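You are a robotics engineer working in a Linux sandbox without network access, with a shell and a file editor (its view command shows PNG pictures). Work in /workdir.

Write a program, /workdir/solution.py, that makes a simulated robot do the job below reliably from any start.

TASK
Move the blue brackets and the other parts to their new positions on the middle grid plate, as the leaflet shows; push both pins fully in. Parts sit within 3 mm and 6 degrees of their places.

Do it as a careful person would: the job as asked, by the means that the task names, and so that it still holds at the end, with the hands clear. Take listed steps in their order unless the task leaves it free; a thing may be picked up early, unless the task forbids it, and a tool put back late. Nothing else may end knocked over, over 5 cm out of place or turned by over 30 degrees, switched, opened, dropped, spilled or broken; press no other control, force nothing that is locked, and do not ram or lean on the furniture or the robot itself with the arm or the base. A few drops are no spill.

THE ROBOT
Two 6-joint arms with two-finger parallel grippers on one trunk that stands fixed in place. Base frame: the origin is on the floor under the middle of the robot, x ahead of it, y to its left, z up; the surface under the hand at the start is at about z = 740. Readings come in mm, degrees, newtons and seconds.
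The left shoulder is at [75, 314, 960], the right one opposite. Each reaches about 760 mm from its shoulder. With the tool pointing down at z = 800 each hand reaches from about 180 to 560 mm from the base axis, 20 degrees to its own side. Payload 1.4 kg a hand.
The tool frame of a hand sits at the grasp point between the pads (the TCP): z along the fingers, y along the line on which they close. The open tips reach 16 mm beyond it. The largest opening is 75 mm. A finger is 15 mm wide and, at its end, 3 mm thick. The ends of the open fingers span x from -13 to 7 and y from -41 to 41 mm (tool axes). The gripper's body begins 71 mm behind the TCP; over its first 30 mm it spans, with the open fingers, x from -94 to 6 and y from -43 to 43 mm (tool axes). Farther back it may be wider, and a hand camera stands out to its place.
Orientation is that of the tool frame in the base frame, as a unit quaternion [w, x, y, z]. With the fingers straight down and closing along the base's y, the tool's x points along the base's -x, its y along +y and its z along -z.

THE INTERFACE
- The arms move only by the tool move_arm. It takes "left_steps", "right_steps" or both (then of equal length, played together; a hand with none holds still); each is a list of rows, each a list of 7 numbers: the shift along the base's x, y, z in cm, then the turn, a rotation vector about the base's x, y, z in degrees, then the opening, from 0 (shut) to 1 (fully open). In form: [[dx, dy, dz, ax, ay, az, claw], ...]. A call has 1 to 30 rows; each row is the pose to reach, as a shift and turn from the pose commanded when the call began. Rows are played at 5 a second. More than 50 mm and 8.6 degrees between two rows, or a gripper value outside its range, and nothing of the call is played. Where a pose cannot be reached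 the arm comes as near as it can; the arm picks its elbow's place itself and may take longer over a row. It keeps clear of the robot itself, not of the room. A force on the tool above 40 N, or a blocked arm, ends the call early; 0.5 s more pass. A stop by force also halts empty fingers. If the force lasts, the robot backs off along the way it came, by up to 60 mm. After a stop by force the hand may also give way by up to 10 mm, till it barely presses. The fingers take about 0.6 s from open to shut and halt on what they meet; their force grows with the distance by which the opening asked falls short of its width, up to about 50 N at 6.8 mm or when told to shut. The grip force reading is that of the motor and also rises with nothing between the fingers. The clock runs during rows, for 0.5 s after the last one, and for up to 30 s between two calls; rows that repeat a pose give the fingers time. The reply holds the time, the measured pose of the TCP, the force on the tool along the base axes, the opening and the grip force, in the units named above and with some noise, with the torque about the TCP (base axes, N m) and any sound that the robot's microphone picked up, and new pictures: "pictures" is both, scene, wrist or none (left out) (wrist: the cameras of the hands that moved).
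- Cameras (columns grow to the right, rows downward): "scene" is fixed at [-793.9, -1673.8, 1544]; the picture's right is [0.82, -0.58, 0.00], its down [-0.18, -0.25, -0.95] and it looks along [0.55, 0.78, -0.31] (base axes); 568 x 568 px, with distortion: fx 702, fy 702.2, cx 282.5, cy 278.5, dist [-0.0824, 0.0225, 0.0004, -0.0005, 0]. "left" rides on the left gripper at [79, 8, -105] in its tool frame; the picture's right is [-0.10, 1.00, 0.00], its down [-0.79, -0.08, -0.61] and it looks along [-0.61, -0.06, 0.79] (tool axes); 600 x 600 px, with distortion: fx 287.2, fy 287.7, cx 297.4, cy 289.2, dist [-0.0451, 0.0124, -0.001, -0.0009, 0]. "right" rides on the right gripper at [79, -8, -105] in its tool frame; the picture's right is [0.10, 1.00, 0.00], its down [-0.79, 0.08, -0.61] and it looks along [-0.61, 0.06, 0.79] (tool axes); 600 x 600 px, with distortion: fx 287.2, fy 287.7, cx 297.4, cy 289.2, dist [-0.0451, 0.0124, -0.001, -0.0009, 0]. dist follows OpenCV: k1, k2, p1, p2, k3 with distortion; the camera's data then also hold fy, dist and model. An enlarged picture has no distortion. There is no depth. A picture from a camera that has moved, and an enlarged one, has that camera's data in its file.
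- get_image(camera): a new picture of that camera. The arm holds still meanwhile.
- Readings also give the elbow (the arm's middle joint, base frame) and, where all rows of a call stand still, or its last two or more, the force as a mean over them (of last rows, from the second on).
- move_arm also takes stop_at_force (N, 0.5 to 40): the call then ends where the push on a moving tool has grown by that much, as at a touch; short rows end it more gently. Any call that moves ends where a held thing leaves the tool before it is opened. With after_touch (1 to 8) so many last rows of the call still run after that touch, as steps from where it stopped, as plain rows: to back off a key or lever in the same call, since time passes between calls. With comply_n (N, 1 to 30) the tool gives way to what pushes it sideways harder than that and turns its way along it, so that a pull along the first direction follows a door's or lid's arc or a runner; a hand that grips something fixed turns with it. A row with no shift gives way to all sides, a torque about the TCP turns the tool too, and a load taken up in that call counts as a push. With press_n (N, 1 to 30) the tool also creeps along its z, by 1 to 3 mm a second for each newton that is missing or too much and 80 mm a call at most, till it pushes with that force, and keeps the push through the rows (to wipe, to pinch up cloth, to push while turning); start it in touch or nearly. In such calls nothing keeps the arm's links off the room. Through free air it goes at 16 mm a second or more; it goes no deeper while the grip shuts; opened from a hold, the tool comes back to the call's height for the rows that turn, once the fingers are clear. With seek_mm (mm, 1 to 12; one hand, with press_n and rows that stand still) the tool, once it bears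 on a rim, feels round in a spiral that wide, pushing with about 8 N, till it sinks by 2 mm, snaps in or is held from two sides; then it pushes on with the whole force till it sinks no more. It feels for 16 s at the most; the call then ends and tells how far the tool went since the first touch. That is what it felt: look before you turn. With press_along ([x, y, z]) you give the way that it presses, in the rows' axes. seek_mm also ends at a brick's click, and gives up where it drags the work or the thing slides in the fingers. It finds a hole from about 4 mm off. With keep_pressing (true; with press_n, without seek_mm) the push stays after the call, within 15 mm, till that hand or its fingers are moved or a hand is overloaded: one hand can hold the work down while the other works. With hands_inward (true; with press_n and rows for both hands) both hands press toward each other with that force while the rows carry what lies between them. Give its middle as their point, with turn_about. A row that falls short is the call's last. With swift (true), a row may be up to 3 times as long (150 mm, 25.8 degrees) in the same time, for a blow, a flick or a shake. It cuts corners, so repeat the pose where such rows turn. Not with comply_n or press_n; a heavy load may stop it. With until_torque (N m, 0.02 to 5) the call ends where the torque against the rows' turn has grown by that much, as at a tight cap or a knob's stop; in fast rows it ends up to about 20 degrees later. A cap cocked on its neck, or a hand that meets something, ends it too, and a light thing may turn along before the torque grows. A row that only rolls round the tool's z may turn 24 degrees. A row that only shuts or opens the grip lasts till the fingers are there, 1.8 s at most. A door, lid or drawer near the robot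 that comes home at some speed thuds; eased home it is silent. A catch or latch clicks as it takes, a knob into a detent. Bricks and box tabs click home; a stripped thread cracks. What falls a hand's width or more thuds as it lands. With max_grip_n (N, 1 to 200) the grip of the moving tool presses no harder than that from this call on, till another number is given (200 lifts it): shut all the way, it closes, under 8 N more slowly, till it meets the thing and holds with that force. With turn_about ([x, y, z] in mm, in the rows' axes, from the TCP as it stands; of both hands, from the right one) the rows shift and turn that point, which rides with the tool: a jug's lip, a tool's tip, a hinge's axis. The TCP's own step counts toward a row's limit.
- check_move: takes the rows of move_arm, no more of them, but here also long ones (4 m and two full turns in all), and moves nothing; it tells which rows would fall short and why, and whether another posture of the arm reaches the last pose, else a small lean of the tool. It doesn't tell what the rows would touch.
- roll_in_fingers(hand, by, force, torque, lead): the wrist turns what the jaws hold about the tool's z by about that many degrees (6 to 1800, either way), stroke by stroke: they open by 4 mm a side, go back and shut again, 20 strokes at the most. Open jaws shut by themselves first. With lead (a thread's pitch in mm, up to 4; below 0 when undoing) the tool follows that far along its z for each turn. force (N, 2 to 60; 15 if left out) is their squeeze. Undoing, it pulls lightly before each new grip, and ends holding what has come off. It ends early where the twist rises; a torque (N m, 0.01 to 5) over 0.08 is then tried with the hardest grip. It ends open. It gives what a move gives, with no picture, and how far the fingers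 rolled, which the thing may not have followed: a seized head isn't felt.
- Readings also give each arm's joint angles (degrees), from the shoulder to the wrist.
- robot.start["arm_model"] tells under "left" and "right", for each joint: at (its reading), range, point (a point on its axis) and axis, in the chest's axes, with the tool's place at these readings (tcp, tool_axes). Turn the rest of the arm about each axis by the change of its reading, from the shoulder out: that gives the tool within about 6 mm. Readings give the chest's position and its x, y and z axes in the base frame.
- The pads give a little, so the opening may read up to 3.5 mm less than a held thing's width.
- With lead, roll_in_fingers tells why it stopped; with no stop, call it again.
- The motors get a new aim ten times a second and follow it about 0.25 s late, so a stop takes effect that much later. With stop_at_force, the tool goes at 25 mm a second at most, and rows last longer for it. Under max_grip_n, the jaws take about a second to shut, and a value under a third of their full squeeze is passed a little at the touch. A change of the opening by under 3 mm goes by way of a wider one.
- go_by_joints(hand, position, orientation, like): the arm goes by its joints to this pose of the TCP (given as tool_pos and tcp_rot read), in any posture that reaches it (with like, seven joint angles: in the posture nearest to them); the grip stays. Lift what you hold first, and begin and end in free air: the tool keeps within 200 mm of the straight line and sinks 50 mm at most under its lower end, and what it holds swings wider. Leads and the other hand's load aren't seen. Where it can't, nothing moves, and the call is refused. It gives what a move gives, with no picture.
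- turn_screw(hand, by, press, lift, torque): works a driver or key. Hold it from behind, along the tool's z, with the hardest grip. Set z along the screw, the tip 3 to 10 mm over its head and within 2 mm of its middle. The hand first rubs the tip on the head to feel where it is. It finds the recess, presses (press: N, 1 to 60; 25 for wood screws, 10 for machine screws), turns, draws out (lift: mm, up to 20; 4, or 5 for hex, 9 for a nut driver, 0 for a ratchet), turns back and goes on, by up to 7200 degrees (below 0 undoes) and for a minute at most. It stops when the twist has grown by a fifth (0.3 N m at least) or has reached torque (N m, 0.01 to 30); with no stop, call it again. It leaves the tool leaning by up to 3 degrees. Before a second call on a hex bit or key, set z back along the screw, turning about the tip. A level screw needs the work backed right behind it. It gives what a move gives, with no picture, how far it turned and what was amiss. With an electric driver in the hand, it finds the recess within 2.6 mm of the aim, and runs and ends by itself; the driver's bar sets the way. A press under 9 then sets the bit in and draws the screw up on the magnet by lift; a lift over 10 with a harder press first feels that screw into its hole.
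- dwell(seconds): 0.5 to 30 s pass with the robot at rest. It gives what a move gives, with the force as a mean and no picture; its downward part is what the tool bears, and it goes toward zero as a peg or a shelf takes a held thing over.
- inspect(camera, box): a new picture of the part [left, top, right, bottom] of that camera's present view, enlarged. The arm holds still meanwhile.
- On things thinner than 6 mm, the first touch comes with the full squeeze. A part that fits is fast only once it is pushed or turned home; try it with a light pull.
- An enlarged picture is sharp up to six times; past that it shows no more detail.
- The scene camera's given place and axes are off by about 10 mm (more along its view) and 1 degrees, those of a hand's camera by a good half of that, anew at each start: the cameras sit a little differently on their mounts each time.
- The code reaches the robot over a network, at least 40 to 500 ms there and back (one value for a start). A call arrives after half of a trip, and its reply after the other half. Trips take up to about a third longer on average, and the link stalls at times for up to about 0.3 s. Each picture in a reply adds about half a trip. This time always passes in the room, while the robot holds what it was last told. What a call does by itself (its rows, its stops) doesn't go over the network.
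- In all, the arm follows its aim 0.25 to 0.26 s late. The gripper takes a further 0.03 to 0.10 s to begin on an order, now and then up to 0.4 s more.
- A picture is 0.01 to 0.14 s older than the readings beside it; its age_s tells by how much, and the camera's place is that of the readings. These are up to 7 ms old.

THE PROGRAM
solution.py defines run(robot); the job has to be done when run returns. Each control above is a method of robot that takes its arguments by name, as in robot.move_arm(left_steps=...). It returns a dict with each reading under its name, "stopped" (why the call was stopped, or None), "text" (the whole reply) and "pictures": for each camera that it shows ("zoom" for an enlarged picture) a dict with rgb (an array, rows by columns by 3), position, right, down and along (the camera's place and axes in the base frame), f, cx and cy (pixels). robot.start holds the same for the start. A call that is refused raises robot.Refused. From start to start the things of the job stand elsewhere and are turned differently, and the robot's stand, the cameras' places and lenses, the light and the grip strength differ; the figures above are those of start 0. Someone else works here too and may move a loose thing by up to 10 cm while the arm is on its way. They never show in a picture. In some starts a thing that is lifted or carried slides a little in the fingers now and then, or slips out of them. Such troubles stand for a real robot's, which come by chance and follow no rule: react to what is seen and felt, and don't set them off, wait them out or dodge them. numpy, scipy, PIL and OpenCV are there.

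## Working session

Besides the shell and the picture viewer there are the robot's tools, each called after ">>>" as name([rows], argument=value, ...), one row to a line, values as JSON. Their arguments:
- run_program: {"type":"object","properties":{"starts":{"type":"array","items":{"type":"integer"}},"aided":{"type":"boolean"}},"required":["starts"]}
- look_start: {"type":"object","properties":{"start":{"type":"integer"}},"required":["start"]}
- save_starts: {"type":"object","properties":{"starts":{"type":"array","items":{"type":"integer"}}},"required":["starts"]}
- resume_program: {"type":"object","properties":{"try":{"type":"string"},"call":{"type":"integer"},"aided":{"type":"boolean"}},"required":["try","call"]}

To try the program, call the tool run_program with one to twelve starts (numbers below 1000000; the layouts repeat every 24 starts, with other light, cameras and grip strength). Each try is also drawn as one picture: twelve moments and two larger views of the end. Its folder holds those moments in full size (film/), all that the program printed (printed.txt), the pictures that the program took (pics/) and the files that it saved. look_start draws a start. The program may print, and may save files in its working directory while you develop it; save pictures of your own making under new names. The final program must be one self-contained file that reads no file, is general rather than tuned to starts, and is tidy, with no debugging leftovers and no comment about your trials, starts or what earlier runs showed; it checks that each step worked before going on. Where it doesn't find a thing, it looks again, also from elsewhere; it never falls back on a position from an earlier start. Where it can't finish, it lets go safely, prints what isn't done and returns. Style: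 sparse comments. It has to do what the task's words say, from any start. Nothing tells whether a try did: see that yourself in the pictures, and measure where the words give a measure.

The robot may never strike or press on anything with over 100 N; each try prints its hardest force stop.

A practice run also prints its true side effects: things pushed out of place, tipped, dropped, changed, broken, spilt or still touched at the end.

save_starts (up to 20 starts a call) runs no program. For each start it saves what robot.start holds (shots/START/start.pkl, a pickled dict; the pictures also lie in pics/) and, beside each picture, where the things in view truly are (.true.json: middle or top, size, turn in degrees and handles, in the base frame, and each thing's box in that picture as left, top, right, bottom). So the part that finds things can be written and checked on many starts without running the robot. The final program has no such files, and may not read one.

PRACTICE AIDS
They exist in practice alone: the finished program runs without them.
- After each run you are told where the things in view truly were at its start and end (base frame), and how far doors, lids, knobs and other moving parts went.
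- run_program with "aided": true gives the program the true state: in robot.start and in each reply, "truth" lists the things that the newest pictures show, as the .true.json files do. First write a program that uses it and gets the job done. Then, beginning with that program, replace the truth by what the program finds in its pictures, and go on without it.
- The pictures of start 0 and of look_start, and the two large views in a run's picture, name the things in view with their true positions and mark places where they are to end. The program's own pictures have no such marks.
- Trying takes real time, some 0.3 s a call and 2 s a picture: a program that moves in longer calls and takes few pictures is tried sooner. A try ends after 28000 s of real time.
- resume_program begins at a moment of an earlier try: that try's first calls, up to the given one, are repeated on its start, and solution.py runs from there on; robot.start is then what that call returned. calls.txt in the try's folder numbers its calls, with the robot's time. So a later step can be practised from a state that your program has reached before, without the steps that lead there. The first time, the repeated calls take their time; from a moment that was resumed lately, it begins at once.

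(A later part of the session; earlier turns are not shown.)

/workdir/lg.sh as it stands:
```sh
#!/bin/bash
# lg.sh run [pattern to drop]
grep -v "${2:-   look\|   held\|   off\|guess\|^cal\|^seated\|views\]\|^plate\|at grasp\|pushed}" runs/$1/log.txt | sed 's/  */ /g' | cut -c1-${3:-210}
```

>>> run_program(starts=[145,147,148,150,151,152,153,154,156,157,160,161])

```text
start 145: the program ran to its end; ended at 745 s after 278 calls; force stops 0; side effects: none; picture: runs/022_start145/film.png
truly, at the start (base frame, mm): fork bracket middle [485.0, 270.0, 774.0], turned -90.0 degrees; fork bracket middle [510.0, -165.0, 774.0], turned 0.0 degrees; fork bracket middle [610.0, 345.0, 774.0], turned 0.0 degrees; riser middle [635.0, -240.0, 765.0], turned -90.0 degrees; riser middle [610.0, 245.0, 765.0], turned 0.0 degrees; rest pillar middle [485.0, -265.0, 768.0], turned -90.0 degrees; rest pillar middle [535.0, -265.0, 768.0], turned -90.0 degrees; test strip middle [693.0, 448.0, 755.0], turned 24.0 degrees; drilled link middle [471.0, -399.0, 753.0], turned 11.0 degrees; clevis pin middle [383.0, 369.0, 764.0], turned -88.0 degrees; clevis pin middle [385.0, 321.0, 764.0], turned -88.0 degrees; pin cradle middle [386.0, 345.0, 751.0], turned -88.0 degrees
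truly, at the end (base frame, mm): fork bracket middle [546.0, 140.0, 794.0], turned -90.0 degrees; fork bracket middle [546.0, -10.0, 794.0], turned 90.0 degrees; fork bracket middle [470.0, -85.0, 774.0], turned 0.0 degrees; riser middle [545.0, 140.0, 765.0], turned -90.0 degrees; riser middle [545.0, -10.0, 765.0], turned -90.0 degrees; rest pillar middle [445.0, 115.0, 768.0], turned -45.0 degrees; rest pillar middle [445.0, 15.0, 768.0], turned -45.0 degrees; test strip middle [445.0, 65.0, 781.0], turned -90.0 degrees; drilled link middle [545.0, 65.0, 802.0], turned 90.0 degrees; clevis pin middle [543.0, 140.0, 801.0], turned -90.0 degrees; clevis pin middle [542.0, -10.0, 801.0], turned -90.0 degrees; pin cradle middle [393.0, 342.0, 751.0], turned -91.0 degrees
All parts are in place and both pins are home.

start 147: the program ran to its end; ended at 652 s after 237 calls; force stops 0; side effects: none; picture: runs/022_start147/film.png
truly, at the start (base frame, mm): fork bracket middle [485.0, 270.0, 774.0], turned -90.0 degrees; fork bracket middle [510.0, -165.0, 774.0], turned 0.0 degrees; fork bracket middle [610.0, 345.0, 774.0], turned 0.0 degrees; riser middle [635.0, -240.0, 765.0], turned -90.0 degrees; riser middle [610.0, 245.0, 765.0], turned 0.0 degrees; rest pillar middle [485.0, -265.0, 768.0], turned -90.0 degrees; rest pillar middle [535.0, -265.0, 768.0], turned -90.0 degrees; test strip middle [572.0, 494.0, 755.0], turned 4.0 degrees; drilled link middle [467.0, -405.0, 753.0], turned -11.0 degrees; clevis pin middle [445.0, 495.0, 764.0], turned -77.0 degrees; clevis pin middle [455.0, 448.0, 764.0], turned -77.0 degrees; pin cradle middle [451.0, 472.0, 751.0], turned -77.0 degrees; strip rest middle [572.0, 494.0, 746.0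], turned 4.0 degrees
truly, at the end (base frame, mm): fork bracket middle [546.0, 140.0, 794.0], turned -90.0 degrees; fork bracket middle [546.0, -10.0, 794.0], turned 90.0 degrees; fork bracket middle [470.0, -85.0, 774.0], turned 0.0 degrees; riser middle [545.0, 140.0, 765.0], turned -90.0 degrees; riser middle [545.0, -10.0, 765.0], turned -90.0 degrees; rest pillar middle [445.0, 115.0, 768.0], turned -44.0 degrees; rest pillar middle [445.0, 14.0, 768.0], turned -60.0 degrees; test strip middle [445.0, 64.0, 781.0], turned -90.0 degrees; drilled link middle [545.0, 65.0, 802.0], turned 90.0 degrees; clevis pin middle [542.0, -10.0, 801.0], turned -90.0 degrees; clevis pin middle [543.0, 140.0, 801.0], turned -90.0 degrees; pin cradle middle [452.0, 471.0, 751.0], turned -77.0 degrees; strip rest middle [572.0, 494.0, 746.0], turned 4.0 degrees
All parts are in place and both pins are home.

start 148: the program ran to its end; ended at 722 s after 279 calls; force stops 1, the hardest at 40 N; side effects: none; picture: runs/022_start148/film.png
truly, at the start (base frame, mm): fork bracket middle [485.0, 270.0, 774.0], turned -90.0 degrees; fork bracket middle [510.0, -165.0, 774.0], turned 0.0 degrees; fork bracket middle [610.0, 345.0, 774.0], turned 0.0 degrees; riser middle [635.0, -240.0, 765.0], turned -90.0 degrees; riser middle [610.0, 245.0, 765.0], turned 0.0 degrees; rest pillar middle [485.0, -265.0, 768.0], turned -90.0 degrees; rest pillar middle [535.0, -265.0, 768.0], turned -90.0 degrees; test strip middle [513.0, 480.0, 755.0], turned -18.0 degrees; drilled link middle [476.0, -362.0, 753.0], turned 1.0 degrees; clevis pin middle [355.0, 475.0, 764.0], turned -65.0 degrees; clevis pin middle [375.0, 432.0, 764.0], turned -65.0 degrees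; pin cradle middle [366.0, 454.0, 751.0], turned -65.0 degrees; strip rest middle [513.0, 480.0, 746.0], turned -18.0 degrees
truly, at the end (base frame, mm): fork bracket middle [546.0, -10.0, 794.0], turned -90.0 degrees; fork bracket middle [470.0, -85.0, 774.0], turned 0.0 degrees; fork bracket middle [546.0, 140.0, 794.0], turned -90.0 degrees; riser middle [545.0, 140.0, 765.0], turned -90.0 degrees; riser middle [545.0, -10.0, 765.0], turned -90.0 degrees; rest pillar middle [445.0, 115.0, 768.0], turned -45.0 degrees; rest pillar middle [445.0, 15.0, 768.0], turned -45.0 degrees; test strip middle [445.0, 65.0, 781.0], turned -90.0 degrees; drilled link middle [546.0, 65.0, 802.0], turned 90.0 degrees; clevis pin middle [543.0, 140.0, 801.0], turned -91.0 degrees; clevis pin middle [542.0, -10.0, 801.0], turned -90.0 degrees; pin cradle middle [367.0, 454.0, 751.0], turned -65.0 degrees; strip rest middle [513.0, 480.0, 746.0], turned -18.0 degrees
Looking again, since the second pin doesn't seem to sit in its place.
All parts are in place and both pins are home.

start 150: the program ran to its end; ended at 747 s after 252 calls; force stops 0; side effects: none; picture: runs/022_start150/film.png
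truly, at the start (base frame, mm): fork bracket middle [485.0, 270.0, 774.0], turned -90.0 degrees; fork bracket middle [510.0, -165.0, 774.0], turned 0.0 degrees; fork bracket middle [610.0, 345.0, 774.0], turned 0.0 degrees; riser middle [635.0, -240.0, 765.0], turned -90.0 degrees; riser middle [610.0, 245.0, 765.0], turned 0.0 degrees; rest pillar middle [485.0, -265.0, 768.0], turned -90.0 degrees; rest pillar middle [535.0, -265.0, 768.0], turned -90.0 degrees; test strip middle [615.0, 448.0, 755.0], turned -26.0 degrees; drilled link middle [476.0, -379.0, 753.0], turned 4.0 degrees; clevis pin middle [427.0, 407.0, 764.0], turned -100.0 degrees; clevis pin middle [419.0, 360.0, 764.0], turned -100.0 degrees; pin cradle middle [424.0, 383.0, 751.0], turned -100.0 degrees; strip rest middle [615.0, 448.0, 746.0], turned -26.0 degrees
truly, at the end (base frame, mm): fork bracket middle [546.0, 140.0, 794.0], turned -90.0 degrees; fork bracket middle [546.0, -10.0, 794.0], turned 90.0 degrees; fork bracket middle [470.0, -85.0, 774.0], turned 0.0 degrees; riser middle [545.0, 140.0, 765.0], turned -90.0 degrees; riser middle [545.0, -10.0, 765.0], turned -90.0 degrees; rest pillar middle [445.0, 115.0, 768.0], turned -45.0 degrees; rest pillar middle [445.0, 15.0, 768.0], turned -60.0 degrees; test strip middle [445.0, 65.0, 781.0], turned -90.0 degrees; drilled link middle [545.0, 65.0, 802.0], turned 90.0 degrees; clevis pin middle [542.0, 140.0, 801.0], turned -90.0 degrees; clevis pin middle [542.0, -10.0, 801.0], turned -90.0 degrees; pin cradle middle [425.0, 382.0, 751.0], turned -100.0 degrees; strip rest middle [615.0, 448.0, 746.0], turned -26.0 degrees
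All parts are in place and both pins are home.

start 151: the program ran to its end; ended at 830 s after 286 calls; force stops 0; side effects: none; picture: runs/022_start151/film.png
truly, at the start (base frame, mm): fork bracket middle [485.0, 270.0, 774.0], turned -90.0 degrees; fork bracket middle [510.0, -165.0, 774.0], turned 0.0 degrees; fork bracket middle [610.0, 345.0, 774.0], turned 0.0 degrees; riser middle [635.0, -240.0, 765.0], turned -90.0 degrees; riser middle [610.0, 245.0, 765.0], turned 0.0 degrees; rest pillar middle [485.0, -265.0, 768.0], turned -90.0 degrees; rest pillar middle [535.0, -265.0, 768.0], turned -90.0 degrees; test strip middle [646.0, 465.0, 755.0], turned -8.0 degrees; drilled link middle [462.0, -402.0, 753.0], turned -8.0 degrees; clevis pin middle [464.0, 498.0, 764.0], turned -103.0 degrees; clevis pin middle [453.0, 451.0, 764.0], turned -103.0 degrees; pin cradle middle [460.0, 474.0, 751.0], turned -103.0 degrees; strip rest middle [646.0, 465.0, 746.0], turned -8.0 degrees
truly, at the end (base frame, mm): fork bracket middle [546.0, 140.0, 794.0], turned -90.0 degrees; fork bracket middle [546.0, -10.0, 794.0], turned 90.0 degrees; fork bracket middle [470.0, -85.0, 774.0], turned 0.0 degrees; riser middle [545.0, 140.0, 765.0], turned 90.0 degrees; riser middle [545.0, -10.0, 765.0], turned -90.0 degrees; rest pillar middle [445.0, 115.0, 768.0], turned -45.0 degrees; rest pillar middle [445.0, 15.0, 768.0], turned -60.0 degrees; test strip middle [445.0, 64.0, 781.0], turned -90.0 degrees; drilled link middle [545.0, 65.0, 802.0], turned 90.0 degrees; clevis pin middle [542.0, -10.0, 801.0], turned -90.0 degrees; clevis pin middle [542.0, 140.0, 801.0], turned -90.0 degrees; pin cradle middle [459.0, 473.0, 751.0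], turned -103.0 degrees
Looking again, since the link doesn't seem to sit in its place.
All parts are in place and both pins are home.

start 152: the program ran to its end; ended at 836 s after 291 calls; force stops 0; side effects: none; picture: runs/022_start152/film.png
truly, at the start (base frame, mm): fork bracket middle [485.0, 270.0, 774.0], turned -90.0 degrees; fork bracket middle [510.0, -165.0, 774.0], turned 0.0 degrees; fork bracket middle [610.0, 345.0, 774.0], turned 0.0 degrees; riser middle [635.0, -240.0, 765.0], turned -90.0 degrees; riser middle [610.0, 245.0, 765.0], turned 0.0 degrees; rest pillar middle [485.0, -265.0, 768.0], turned -90.0 degrees; rest pillar middle [535.0, -265.0, 768.0], turned -90.0 degrees; test strip middle [499.0, 451.0, 755.0], turned 18.0 degrees; drilled link middle [466.0, -366.0, 753.0], turned 28.0 degrees; clevis pin middle [387.0, 355.0, 764.0], turned -62.0 degrees; clevis pin middle [409.0, 313.0, 764.0], turned -62.0 degrees; pin cradle middle [399.0, 335.0, 751.0], turned -62.0 degrees; strip rest middle [499.0, 451.0, 746.0], turned 18.0 degrees
truly, at the end (base frame, mm): fork bracket middle [546.0, 140.0, 794.0], turned 90.0 degrees; fork bracket middle [470.0, -85.0, 774.0], turned 0.0 degrees; fork bracket middle [546.0, -10.0, 794.0], turned -90.0 degrees; riser middle [545.0, 140.0, 765.0], turned -90.0 degrees; riser middle [545.0, -10.0, 765.0], turned -90.0 degrees; rest pillar middle [445.0, 115.0, 768.0], turned -55.0 degrees; rest pillar middle [445.0, 15.0, 768.0], turned -46.0 degrees; test strip middle [445.0, 65.0, 781.0], turned -90.0 degrees; drilled link middle [545.0, 64.0, 802.0], turned 90.0 degrees; clevis pin middle [543.0, 140.0, 801.0], turned -90.0 degrees; clevis pin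 middle [542.0, -10.0, 801.0], turned -91.0 degrees; pin cradle middle [399.0, 336.0, 751.0], turned -62.0 degrees; strip rest middle [499.0, 451.0, 746.0], turned 18.0 degrees
Looking again, since the red riser slipped out of the fingers.
Looking again, since the first bracket slipped out of the fingers.
Looking again, since the first pillar slipped out of the fingers.
All parts are in place and both pins are home.

start 153: the program ran to its end; ended at 977 s after 334 calls; force stops 0; side effects: none; picture: runs/022_start153/film.png
truly, at the start (base frame, mm): fork bracket middle [485.0, 270.0, 774.0], turned -90.0 degrees; fork bracket middle [510.0, -165.0, 774.0], turned 0.0 degrees; fork bracket middle [610.0, 345.0, 774.0], turned 0.0 degrees; riser middle [635.0, -240.0, 765.0], turned -90.0 degrees; riser middle [610.0, 245.0, 765.0], turned 0.0 degrees; rest pillar middle [485.0, -265.0, 768.0], turned -90.0 degrees; rest pillar middle [535.0, -265.0, 768.0], turned -90.0 degrees; test strip middle [506.0, 466.0, 755.0], turned 18.0 degrees; drilled link middle [591.0, -376.0, 753.0], turned 21.0 degrees; clevis pin middle [344.0, 432.0, 764.0], turned -60.0 degrees; clevis pin middle [368.0, 391.0, 764.0], turned -60.0 degrees; pin cradle middle [357.0, 412.0, 751.0], turned -60.0 degrees; strip rest middle [506.0, 466.0, 746.0], turned 18.0 degrees
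truly, at the end (base frame, mm): fork bracket middle [546.0, 140.0, 794.0], turned -90.0 degrees; fork bracket middle [546.0, -10.0, 794.0], turned 90.0 degrees; fork bracket middle [470.0, -85.0, 774.0], turned 0.0 degrees; riser middle [545.0, 140.0, 765.0], turned -90.0 degrees; riser middle [545.0, -10.0, 765.0], turned -90.0 degrees; rest pillar middle [445.0, 115.0, 768.0], turned -45.0 degrees; rest pillar middle [445.0, 15.0, 768.0], turned -59.0 degrees; test strip middle [445.0, 65.0, 781.0], turned -90.0 degrees; drilled link middle [545.0, 64.0, 802.0], turned 90.0 degrees; clevis pin middle [543.0, 140.0, 801.0], turned -90.0 degrees; clevis pin middle [542.0, -10.0, 801.0], turned -91.0 degrees; pin cradle middle [364.0, 415.0, 751.0], turned -65.0 degrees; strip rest middle [506.0, 466.0, 746.0], turned 18.0 degrees
All parts are in place and both pins are home.

start 154: the program ran to its end; ended at 669 s after 260 calls; force stops 0; side effects: none; picture: runs/022_start154/film.png
truly, at the start (base frame, mm): fork bracket middle [485.0, 270.0, 774.0], turned -90.0 degrees; fork bracket middle [510.0, -165.0, 774.0], turned 0.0 degrees; fork bracket middle [610.0, 345.0, 774.0], turned 0.0 degrees; riser middle [635.0, -240.0, 765.0], turned -90.0 degrees; riser middle [610.0, 245.0, 765.0], turned 0.0 degrees; rest pillar middle [485.0, -265.0, 768.0], turned -90.0 degrees; rest pillar middle [535.0, -265.0, 768.0], turned -90.0 degrees; test strip middle [608.0, 460.0, 755.0], turned -12.0 degrees; drilled link middle [461.0, -379.0, 753.0], turned -26.0 degrees; clevis pin middle [410.0, 448.0, 764.0], turned -91.0 degrees; clevis pin middle [409.0, 400.0, 764.0], turned -91.0 degrees; pin cradle middle [411.0, 424.0, 751.0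], turned -91.0 degrees; strip rest middle [608.0, 460.0, 746.0], turned -12.0 degrees
truly, at the end (base frame, mm): fork bracket middle [546.0, 140.0, 794.0], turned -90.0 degrees; fork bracket middle [470.0, -85.0, 774.0], turned 0.0 degrees; fork bracket middle [546.0, -10.0, 794.0], turned -90.0 degrees; riser middle [545.0, 140.0, 765.0], turned -90.0 degrees; riser middle [545.0, -10.0, 765.0], turned -90.0 degrees; rest pillar middle [445.0, 115.0, 768.0], turned -45.0 degrees; rest pillar middle [445.0, 15.0, 768.0], turned -45.0 degrees; test strip middle [445.0, 65.0, 781.0], turned -90.0 degrees; drilled link middle [545.0, 65.0, 802.0], turned 90.0 degrees; clevis pin middle [542.0, 140.0, 801.0], turned -90.0 degrees; clevis pin middle [542.0, -10.0, 801.0], turned -90.0 degrees; pin cradle middle [411.0, 424.0, 751.0], turned -91.0 degrees; strip rest middle [608.0, 460.0, 746.0], turned -12.0 degrees
All parts are in place and both pins are home.

start 156: the program ran to its end; ended at 781 s after 266 calls; force stops 0; side effects: none; picture: runs/022_start156/film.png
truly, at the start (base frame, mm): fork bracket middle [485.0, 270.0, 774.0], turned -90.0 degrees; fork bracket middle [510.0, -165.0, 774.0], turned 0.0 degrees; fork bracket middle [610.0, 345.0, 774.0], turned 0.0 degrees; riser middle [635.0, -240.0, 765.0], turned -90.0 degrees; riser middle [610.0, 245.0, 765.0], turned 0.0 degrees; rest pillar middle [485.0, -265.0, 768.0], turned -90.0 degrees; rest pillar middle [535.0, -265.0, 768.0], turned -90.0 degrees; test strip middle [612.0, 460.0, 755.0], turned -33.0 degrees; drilled link middle [489.0, -381.0, 753.0], turned 29.0 degrees; clevis pin middle [429.0, 443.0, 764.0], turned -95.0 degrees; clevis pin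 middle [425.0, 395.0, 764.0], turned -95.0 degrees; pin cradle middle [429.0, 419.0, 751.0], turned -95.0 degrees; strip rest middle [612.0, 460.0, 746.0], turned -33.0 degrees
truly, at the end (base frame, mm): fork bracket middle [546.0, -10.0, 794.0], turned -90.0 degrees; fork bracket middle [470.0, -85.0, 774.0], turned 0.0 degrees; fork bracket middle [546.0, 140.0, 794.0], turned -90.0 degrees; riser middle [545.0, 140.0, 765.0], turned -90.0 degrees; riser middle [545.0, -10.0, 765.0], turned -90.0 degrees; rest pillar middle [445.0, 115.0, 768.0], turned -45.0 degrees; rest pillar middle [445.0, 15.0, 768.0], turned -60.0 degrees; test strip middle [445.0, 65.0, 781.0], turned -90.0 degrees; drilled link middle [545.0, 65.0, 802.0], turned 90.0 degrees; clevis pin middle [543.0, 140.0, 801.0], turned -90.0 degrees; clevis pin middle [542.0, -10.0, 801.0], turned -90.0 degrees; pin cradle middle [428.0, 418.0, 751.0], turned -94.0 degrees; strip rest middle [612.0, 460.0, 746.0], turned -33.0 degrees
All parts are in place and both pins are home.

start 157: the program ran to its end; ended at 709 s after 235 calls; force stops 0; side effects: none; picture: runs/022_start157/film.png
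truly, at the start (base frame, mm): fork bracket middle [485.0, 270.0, 774.0], turned -90.0 degrees; fork bracket middle [510.0, -165.0, 774.0], turned 0.0 degrees; fork bracket middle [610.0, 345.0, 774.0], turned 0.0 degrees; riser middle [635.0, -240.0, 765.0], turned -90.0 degrees; riser middle [610.0, 245.0, 765.0], turned 0.0 degrees; rest pillar middle [485.0, -265.0, 768.0], turned -90.0 degrees; rest pillar middle [535.0, -265.0, 768.0], turned -90.0 degrees; test strip middle [607.0, 446.0, 755.0], turned 25.0 degrees; drilled link middle [573.0, -357.0, 753.0], turned 11.0 degrees; clevis pin middle [388.0, 352.0, 764.0], turned -96.0 degrees; clevis pin middle [384.0, 304.0, 764.0], turned -96.0 degrees; pin cradle middle [387.0, 328.0, 751.0], turned -96.0 degrees; strip rest middle [607.0, 446.0, 746.0], turned 25.0 degrees
truly, at the end (base frame, mm): fork bracket middle [546.0, 140.0, 794.0], turned -90.0 degrees; fork bracket middle [546.0, -10.0, 794.0], turned 90.0 degrees; fork bracket middle [470.0, -85.0, 774.0], turned 0.0 degrees; riser middle [545.0, 140.0, 765.0], turned -90.0 degrees; riser middle [545.0, -10.0, 765.0], turned -90.0 degrees; rest pillar middle [445.0, 115.0, 768.0], turned -44.0 degrees; rest pillar middle [445.0, 15.0, 768.0], turned -45.0 degrees; test strip middle [445.0, 65.0, 781.0], turned -90.0 degrees; drilled link middle [546.0, 65.0, 802.0], turned 90.0 degrees; clevis pin middle [543.0, -10.0, 801.0], turned -90.0 degrees; clevis pin middle [543.0, 140.0, 801.0], turned -90.0 degrees; pin cradle middle [390.0, 328.0, 751.0], turned -96.0 degrees; strip rest middle [607.0, 446.0, 746.0], turned 25.0 degrees
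All parts are in place and both pins are home.

start 160: the program ran to its end; ended at 750 s after 234 calls; force stops 0; side effects: none; picture: runs/022_start160/film.png
truly, at the start (base frame, mm): fork bracket middle [485.0, 270.0, 774.0], turned -90.0 degrees; fork bracket middle [510.0, -165.0, 774.0], turned 0.0 degrees; fork bracket middle [610.0, 345.0, 774.0], turned 0.0 degrees; riser middle [635.0, -240.0, 765.0], turned -90.0 degrees; rest pillar middle [485.0, -265.0, 768.0], turned -90.0 degrees; rest pillar middle [535.0, -265.0, 768.0], turned -90.0 degrees; test strip middle [637.0, 423.0, 755.0], turned -6.0 degrees; drilled link middle [507.0, -363.0, 753.0], turned -24.0 degrees; clevis pin middle [432.0, 493.0, 764.0], turned -64.0 degrees; clevis pin middle [453.0, 450.0, 764.0], turned -64.0 degrees; pin cradle middle [444.0, 472.0, 751.0], turned -64.0 degrees
truly, at the end (base frame, mm): fork bracket middle [546.0, 140.0, 794.0], turned -90.0 degrees; fork bracket middle [546.0, -10.0, 794.0], turned 90.0 degrees; fork bracket middle [470.0, -85.0, 774.0], turned 0.0 degrees; riser middle [545.0, 140.0, 765.0], turned -90.0 degrees; riser middle [545.0, -10.0, 765.0], turned -90.0 degrees; rest pillar middle [445.0, 115.0, 768.0], turned -45.0 degrees; rest pillar middle [445.0, 15.0, 768.0], turned -45.0 degrees; test strip middle [445.0, 65.0, 781.0], turned -90.0 degrees; drilled link middle [545.0, 65.0, 802.0], turned 90.0 degrees; clevis pin middle [542.0, -10.0, 801.0], turned -91.0 degrees; clevis pin middle [543.0, 140.0, 801.0], turned -90.0 degrees; pin cradle middle [448.0, 473.0, 751.0], turned -68.0 degrees
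All parts are in place and both pins are home.

start 161: the program ran to its end; ended at 671 s after 245 calls; force stops 0; side effects: none; picture: runs/022_start161/film.png
truly, at the start (base frame, mm): fork bracket middle [485.0, 270.0, 774.0], turned -90.0 degrees; fork bracket middle [510.0, -165.0, 774.0], turned 0.0 degrees; fork bracket middle [610.0, 345.0, 774.0], turned 0.0 degrees; riser middle [635.0, -240.0, 765.0], turned -90.0 degrees; riser middle [610.0, 245.0, 765.0], turned 0.0 degrees; rest pillar middle [485.0, -265.0, 768.0], turned -90.0 degrees; rest pillar middle [535.0, -265.0, 768.0], turned -90.0 degrees; test strip middle [592.0, 480.0, 755.0], turned -26.0 degrees; drilled link middle [483.0, -365.0, 753.0], turned 7.0 degrees; clevis pin middle [380.0, 397.0, 764.0], turned -106.0 degrees; clevis pin middle [367.0, 351.0, 764.0], turned -106.0 degrees; pin cradle middle [375.0, 374.0, 751.0], turned -106.0 degrees; strip rest middle [592.0, 480.0, 746.0], turned -26.0 degrees
truly, at the end (base frame, mm): fork bracket middle [546.0, 140.0, 794.0], turned -90.0 degrees; fork bracket middle [546.0, -10.0, 794.0], turned 90.0 degrees; fork bracket middle [470.0, -85.0, 774.0], turned 0.0 degrees; riser middle [545.0, 140.0, 765.0], turned -90.0 degrees; riser middle [545.0, -10.0, 765.0], turned -90.0 degrees; rest pillar middle [445.0, 115.0, 768.0], turned -45.0 degrees; rest pillar middle [445.0, 15.0, 768.0], turned -45.0 degrees; test strip middle [445.0, 64.0, 781.0], turned -90.0 degrees; drilled link middle [546.0, 65.0, 802.0], turned 90.0 degrees; clevis pin middle [542.0, -10.0, 802.0], turned -90.0 degrees; clevis pin middle [543.0, 140.0, 801.0], turned -90.0 degrees; pin cradle middle [380.0, 375.0,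 751.0], turned -97.0 degrees; strip rest middle [592.0, 480.0, 746.0], turned -26.0 degrees
All parts are in place and both pins are home.
```

```bash
cd /workdir; grep -n "!!" runs/022_start*/log.txt | cut -c1-230; echo; ./lg.sh 022_start148 "   look\|guess\|^cal\|^seated\|views\]\|^plate" 200 | sed -n '/^second pin ->/,/^third bracket/p'
```

```text
runs/022_start148/log.txt:381:   !! call 197 stopped in row 4 (left hand): the force on the tool passed its limit at 40 N (the readings are from after the stop); the commanded pose is now the mea | 
runs/022_start152/log.txt:159:   !! call 71 stopped in row 1 (left hand): the held thing left the tool; the commanded pose is now the measured one | 
runs/022_start152/log.txt:227:   !! call 115 stopped in row 10 (left hand): the held thing left the tool; the commanded pose is now the measured one | 
runs/022_start152/log.txt:441:   !! call 244 stopped in row 1 (right hand): the held thing left the tool; the commanded pose is now the measured one | 

second pin -> second pin left c0.0 w16 at[-12.5 0. 1.5] from [342.7 459.6 761.7] z[ 0.4 0.1 -0.9] tilt-1 to [518.7 128.9 802. ] call 177
 there 91 0.98 [-0.4 0.2 -0.5 0.2 -0.3 -0.1] [shot 74]
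 at grasp [-0.4 0.6 0.5 -0.2 -0. 0.3] [-0.7 0.2 1.6]
 shut [-0.1 1.5 0. 0.2 -0.1 0.3] [-0.5 -0.2 2.5] 14.6 for 16
 held second pin 41 1.0 [-0.2 0. 0.5 0.2 0.2 1. ] w 14.6 F [ 0. 0.5 -2.3] [shot 75]
 held second pin 40 1.0 [-0. -0.1 0.1 0.1 -0.1 -0.2] w 14.6 F [-2.5 1.3 0. ] [shot 76]
 held second pin 40 1.0 [-0. -0. 0. 0.1 -0. -0.1] w 14.6 F [-2.7 1. 0.2] [shot 77]
 off [-41.1 -1.3 0.3 0.1 -0.3 0.2] None lag [-0.2 -0.3 -1.4]
 held second pin 40 1.0 [-0. -0. 0. 0. 0. -0.1] w 14.6 F [-3.1 1.2 -0.6] [shot 78]
 off [-34.2 -2.1 -0.2 0.1 0. 0.1] None lag [-0.4 0.1 -1.1]
 held second pin 39 1.0 [ 0. -0. -0. 0.1 0.1 -0.1] w 14.6 F [-3.7 0.5 0.7] [shot 79]
 off [-25.5 -1.2 0.4 0.1 0.2 0.2] None lag [-0.8 1. -1.7]
 held second pin 34 1.0 [ 0. -0. -0.1 0.1 -0.1 -0.1] w 14.6 F [-5.3 -0.1 0.3] [shot 80]
 off [-20.1 -0.1 0.1 -0.2 0.9 0.2] None lag [ 2.5 -0. -1.3]
 held second pin 26 1.0 [-0. 0.1 0. 0.1 0. 0.1] w 14.6 F [-4. 0.5 -0.6] [shot 81]
 off [-9.5 -0.5 -0. -0.5 0.2 -0.1] None lag [ 1.5 0.8 -1.8]
 held second pin 20 1.0 [0. 0. 0. 0. 0. 0.2] w 14.6 F [-4.1 1.5 1.1] [shot 82]
 off [-1. 0.2 -0.2 -0.4 -0.2 -0.2] None lag [ 0.7 0.7 -1.3]
 pushed [-29.9 -2.3 0.7 -0.3 -0.2 -0.1] lag [ 1.4 0.6 -1.8] [-0.4 0.3 2.2]
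 pushed [-16.8 -0.6 0.9 -0.2 -0.5 0.2] lag [ 0.4 1.2 -2.3] [-2.3 0.4 0.5]
 pushed [-10. -0.1 -1. 0.9 3.5 -0.7] lag [17.1 -0.8 1.1] [-18.5 1.4 20.3]
 !! call 197 stopped in row 4 (left hand): the force on the tool passed its limit at 40 N (the readings are from after the stop); the commanded pose is now the mea | 
 pushed [-14.6 2.1 -3.8 1. 5.6 -1.2] lag [0. 0. 0.] [-0.6 -0.3 1.1]
 confirm second pin 108 0.7 [-4.9 0.2 -0.3 -0. 0. -0.1]
 [kept 23 confirm] [shot 83]
 confirm second pin 116 0.73 [-7.7 0.2 -0.3 0. -0.4 -0.6]
 [kept 24 confirm] [shot 84]
TROUBLE the second pin doesn't seem to sit in its place 202
 [kept 25 study]
 flat 0.09 [587.6 82.5 766.5] [-0.1 1. -0.1] [-0. 0.1 1. ]
 flat 0.08 [583.6 62.5 766.5] [ 0. -1. -0.1] [ 0. -0.1 1. ]
 pushed [-24.3 0.1 3.7 0. -0.7 0.2] lag [-3.1 -0.7 -1.6] [-2.1 1.3 -0.2]
 pushed [-12.3 -1.4 2.3 -0.2 -0.5 -0. ] lag [-5.5 0.8 -2.7] [-1.3 0.4 0.4]
 pushed [ 0.6 -0. -1.3 0.1 1.5 -0.4] lag [ 1.8 -0.5 0.6] [-8.1 0.6 4.5]
 pushed [ 1.5 0.2 -1.3 0.3 2.6 -0.9] lag [ 9.6 -0.9 1.9] [-13.1 1.2 13.1]
 confirm second pin 107 0.99 [-0.4 0.3 -0.2 -0. 0.1 -0.1]
 [kept 26 confirm] [shot 86]
second bracket -> third bracket right c0.1 w28 at[ 0. 0. 14.5] from [ 511.3 -176.4 760. ] z[ 0.3 0. -1. ] tilt0 to [470.9 -96.4 760. ] call 216
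 there 226 0.99 [-0.2 0.1 0.2 -0. -0. 0. ] [shot 87]
 at grasp [ 1.5 -0. -0.5 -0.1 -0.2 -0.2] [ 2.4 0.6 -0.1]
 shut [-0.2 -0.2 -2.5 -0.1 -0. -0.4] [ 0.6 -0.6 -0.8] 27.6 for 28
 held second bracket 219 0.99 [ 0.8 0.1 -0.2 0.1 0. -0.1] w 27.6 F [ 0.6 0.3 -2.4] [shot 88]
 held second bracket 201 1.0 [-0.4 0. 0.7 -0.3 -0.1 -0. ] w 27.6 F [-0.9 -0.2 0.2] [shot 89]
 held second bracket 203 0.98 [-0. -0. 0.1 -0.1 -0. -0.1] w 27.6 F [-2.8 -1.9 -0.5] [shot 90]
 off [ 1.1 -1. 12.3 -0.1 0.2 0.3] None lag [-0.3 0.6 -1.3]
 held second bracket 202 0.98 [ 0. -0. -0. 0. -0. 0.] w 27.6 F [ 0. -0.3 2. ] [shot 91]
 off [ 0.4 -0.1 7.3 0. 0. -0.1] None lag [ 0.3 0.1 -2.8]
 held second bracket 202 0.99 [-0. 0. 0. -0. -0. 0.] w 27.6 F [-0.8 -0.1 4.5] [shot 92]
 off [ 0. -0.3 -0.2 0.1 -0. -0.1] None lag [ 0.4 0.4 -3.1]
 confirm second bracket 363 1.0 [ 0.2 -0.1 0.1 -0. -0.1 0. ]
 [kept 27 confirm] [shot 93]
first pillar -> first pillar right c0.6 w20 at[ 0. 0. 11.9] from [ 486.8 -276.5 760. ] z[ 0.5 0. -0.9] tilt0 to [444.8 103.5 760. ] call 232
 there 75 0.99 [-0.1 0. 0.1 -0. 0.1 -0. ] [shot 94]
 at grasp [ 0.2 -0.8 -0.1 0.1 0.1 0.2] [-0.4 0.7 1. ]
 shut [ 0.3 -0.5 -0.2 0.2 0.1 0.1] [-1.2 -0.1 2.2] 18.5 for 20
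 held first pillar 58 0.98 [ 0.2 0.1 -0.4 -0.2 0.6 0.1] w 18.5 F [ 0.9 0. -1. ] [shot 95]
 held first pillar 57 0.98 [ 0. -0.1 -0.1 0.1 -0.3 0. ] w 18.5 F [-1.4 -2.6 0.6] [shot 96]
 held first pillar 56 0.95 [-0.1 0. 0.2 0.3 0.5 -0.1] w 18.5 F [-3. -2.6 0.3] [shot 97]
 off [-0.4 -2.3 12.7 -1. 0.1 -0.1] None lag [ 0.4 2.4 -0.1]
 held first pillar 56 0.98 [-0.1 0. 0.2 0.1 0.2 0. ] w 18.5 F [-2.8 -3.8 0. ] [shot 98]
 off [-0.9 -0.5 12.7 -0.7 0.5 0.1] None lag [ 0.4 2.5 -0.5]
 held first pillar 49 0.98 [ 0.1 0. -0.1 -0.3 0.4 0.1] w 18.5 F [ 0.5 -0.7 3.5] [shot 99]
 off [ 0.1 0.1 7.5 -0.2 0.6 0.2] None lag [ 0.2 1.8 -1.7]
 held first pillar 45 0.96 [-0. -0. 0. 0.1 0.2 -0.1] w 18.5 F [0.3 0.2 6.5] [shot 100]
 off [ 0.1 -0.2 -0. 0.2 -0. 0.2] None lag [ 0.4 1.9 -2. ]
 confirm first pillar 150 0.97 [-0.1 -0.1 -0.2 0.2 0.2 0. ]
 [kept 28 confirm] [shot 101]
second pillar -> second pillar right c0.2 w20 at[ 0. 0. 11.4] from [ 536.8 -276.3 760. ] z[ 0.3 0. -0.9] tilt0 to [445.4 3.5 760. ] call 246
 there 76 0.93 [-0. 0. 0.1 -0. 0.1 -0. ] [shot 102]
 at grasp [ 0.7 0.3 -0.5 0.1 -0.1 -0.1] [1. 0. 0.2]
 shut [ 0.5 0.2 -0.8 0. -0.1 -0.1] [0.2 0.2 2.5] 19.0 for 20
 held second pillar 57 0.93 [ 0.5 0.1 0.1 0.2 0.1 -0. ] w 19.0 F [ 1.5 -0.5 -1.5] [shot 103]
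 held second pillar 56 0.98 [-0.1 -0. 0.2 -0. 0.5 0. ] w 19.0 F [-1. -0.4 0.9] [shot 104]
 held second pillar 56 0.91 [ 0. 0. 0.1 -0. 0.4 0.1] w 19.0 F [ 0.9 0.9 -0.1] [shot 105]
 off [ 0.1 -1.8 10.3 -0.7 0.5 -0.2] None lag [-0.5 1.7 1. ]
 held second pillar 44 1.0 [-0.1 -0. 0.1 0.1 0. 0.1] w 19.0 F [-0.9 -0.2 0.1] [shot 106]
 off [-0.1 0.1 6.1 0. 0.2 0.1] None lag [-0.6 2. 0.2]
 held second pillar 44 1.0 [ 0. -0. 0. 0.1 -0.1 0.1] w 19.0 F [-0.2 -0.3 2.9] [shot 107]
 off [ 0.1 0.1 -0.1 0.1 -0.1 -0. ] None lag [-0.5 1.8 -1.5]
 confirm second pillar 153 0.95 [-0. 0.3 0.2 -0.1 0.1 0. ]
 [kept 29 confirm] [shot 108]
strip -> strip left c0.1 w50 at[0. 0. 1.5] from [511.3 469.4 751.8] z[ 0.2 -0.1 -1. ] tilt-0 to [445.1 53.5 778.2] call 259
 there 276 1.0 [-0.5 0. 0.2 -0. -0.1 -0. ] [shot 109]
 at grasp [ 0. 0.1 -1.2 0.1 0.1 -0.1] [ 0.3 -0.2 -1. ]
 shut [ 0.9 0.1 0. 0. -0. -0.2] [-0.4 0.7 0.8] 49.4 for 50
 held strip 234 0.99 [-0.5 0. -0.6 -0.2 0.1 -0. ] w 49.4 F [-0.8 0.4 -1.6] [shot 110]
 held strip 234 0.97 [-0. -0. -0.2 -0.1 0. 0.1] w 49.4 F [0.6 1. 0.5] [shot 111]
 held strip 234 0.96 [-0. 0. -0. 0. -0. -0.] w 49.4 F [ 0.1 -0.4 0.5] [shot 112]
 off [ 1.3 -0.2 12. -0.6 -0.3 -0.1] None lag [-4.2 -0.2 -2. ]
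 held strip 234 0.96 [ 0. -0. 0. -0. 0. 0.] w 49.4 F [ 0.3 0.7 -0.4] [shot 113]
 off [ 0.1 0.1 5.7 -0.2 -0.2 -0.3] None lag [-3.8 -0.5 -1.7]
 held strip 231 0.97 [-0. -0. -0. 0. 0.1 0. ] w 49.4 F [-0.6 -0.6 3.4] [shot 114]
 off [ 0. -0.1 -0.9 -0. -0.2 -0.2] None lag [-3.5 -0.6 -2.8]
 confirm strip 315 0.97 [ 0.3 0.8 -0.2 -0. 0.1 -0.1]
 [kept 30 confirm] [shot 115]
review strip [(274, 0.99), (247, 0.97)]
review third bracket [(139, 0.91), (163, 0.98)]
review second pin [(43, 0.98), (66, 1.0)]
review first pin [(43, 0.95), (38, 0.89)]
review link [(272, 0.96), (226, 0.97)]
review second bracket [(205, 0.87), (170, 0.96)]
review first bracket [(147, 0.93), (95, 0.81)]
review red riser [(62, 1.0), (31, 1.0)]
review yellow riser [(65, 0.95), (44, 0.98)] [shot 116]
```

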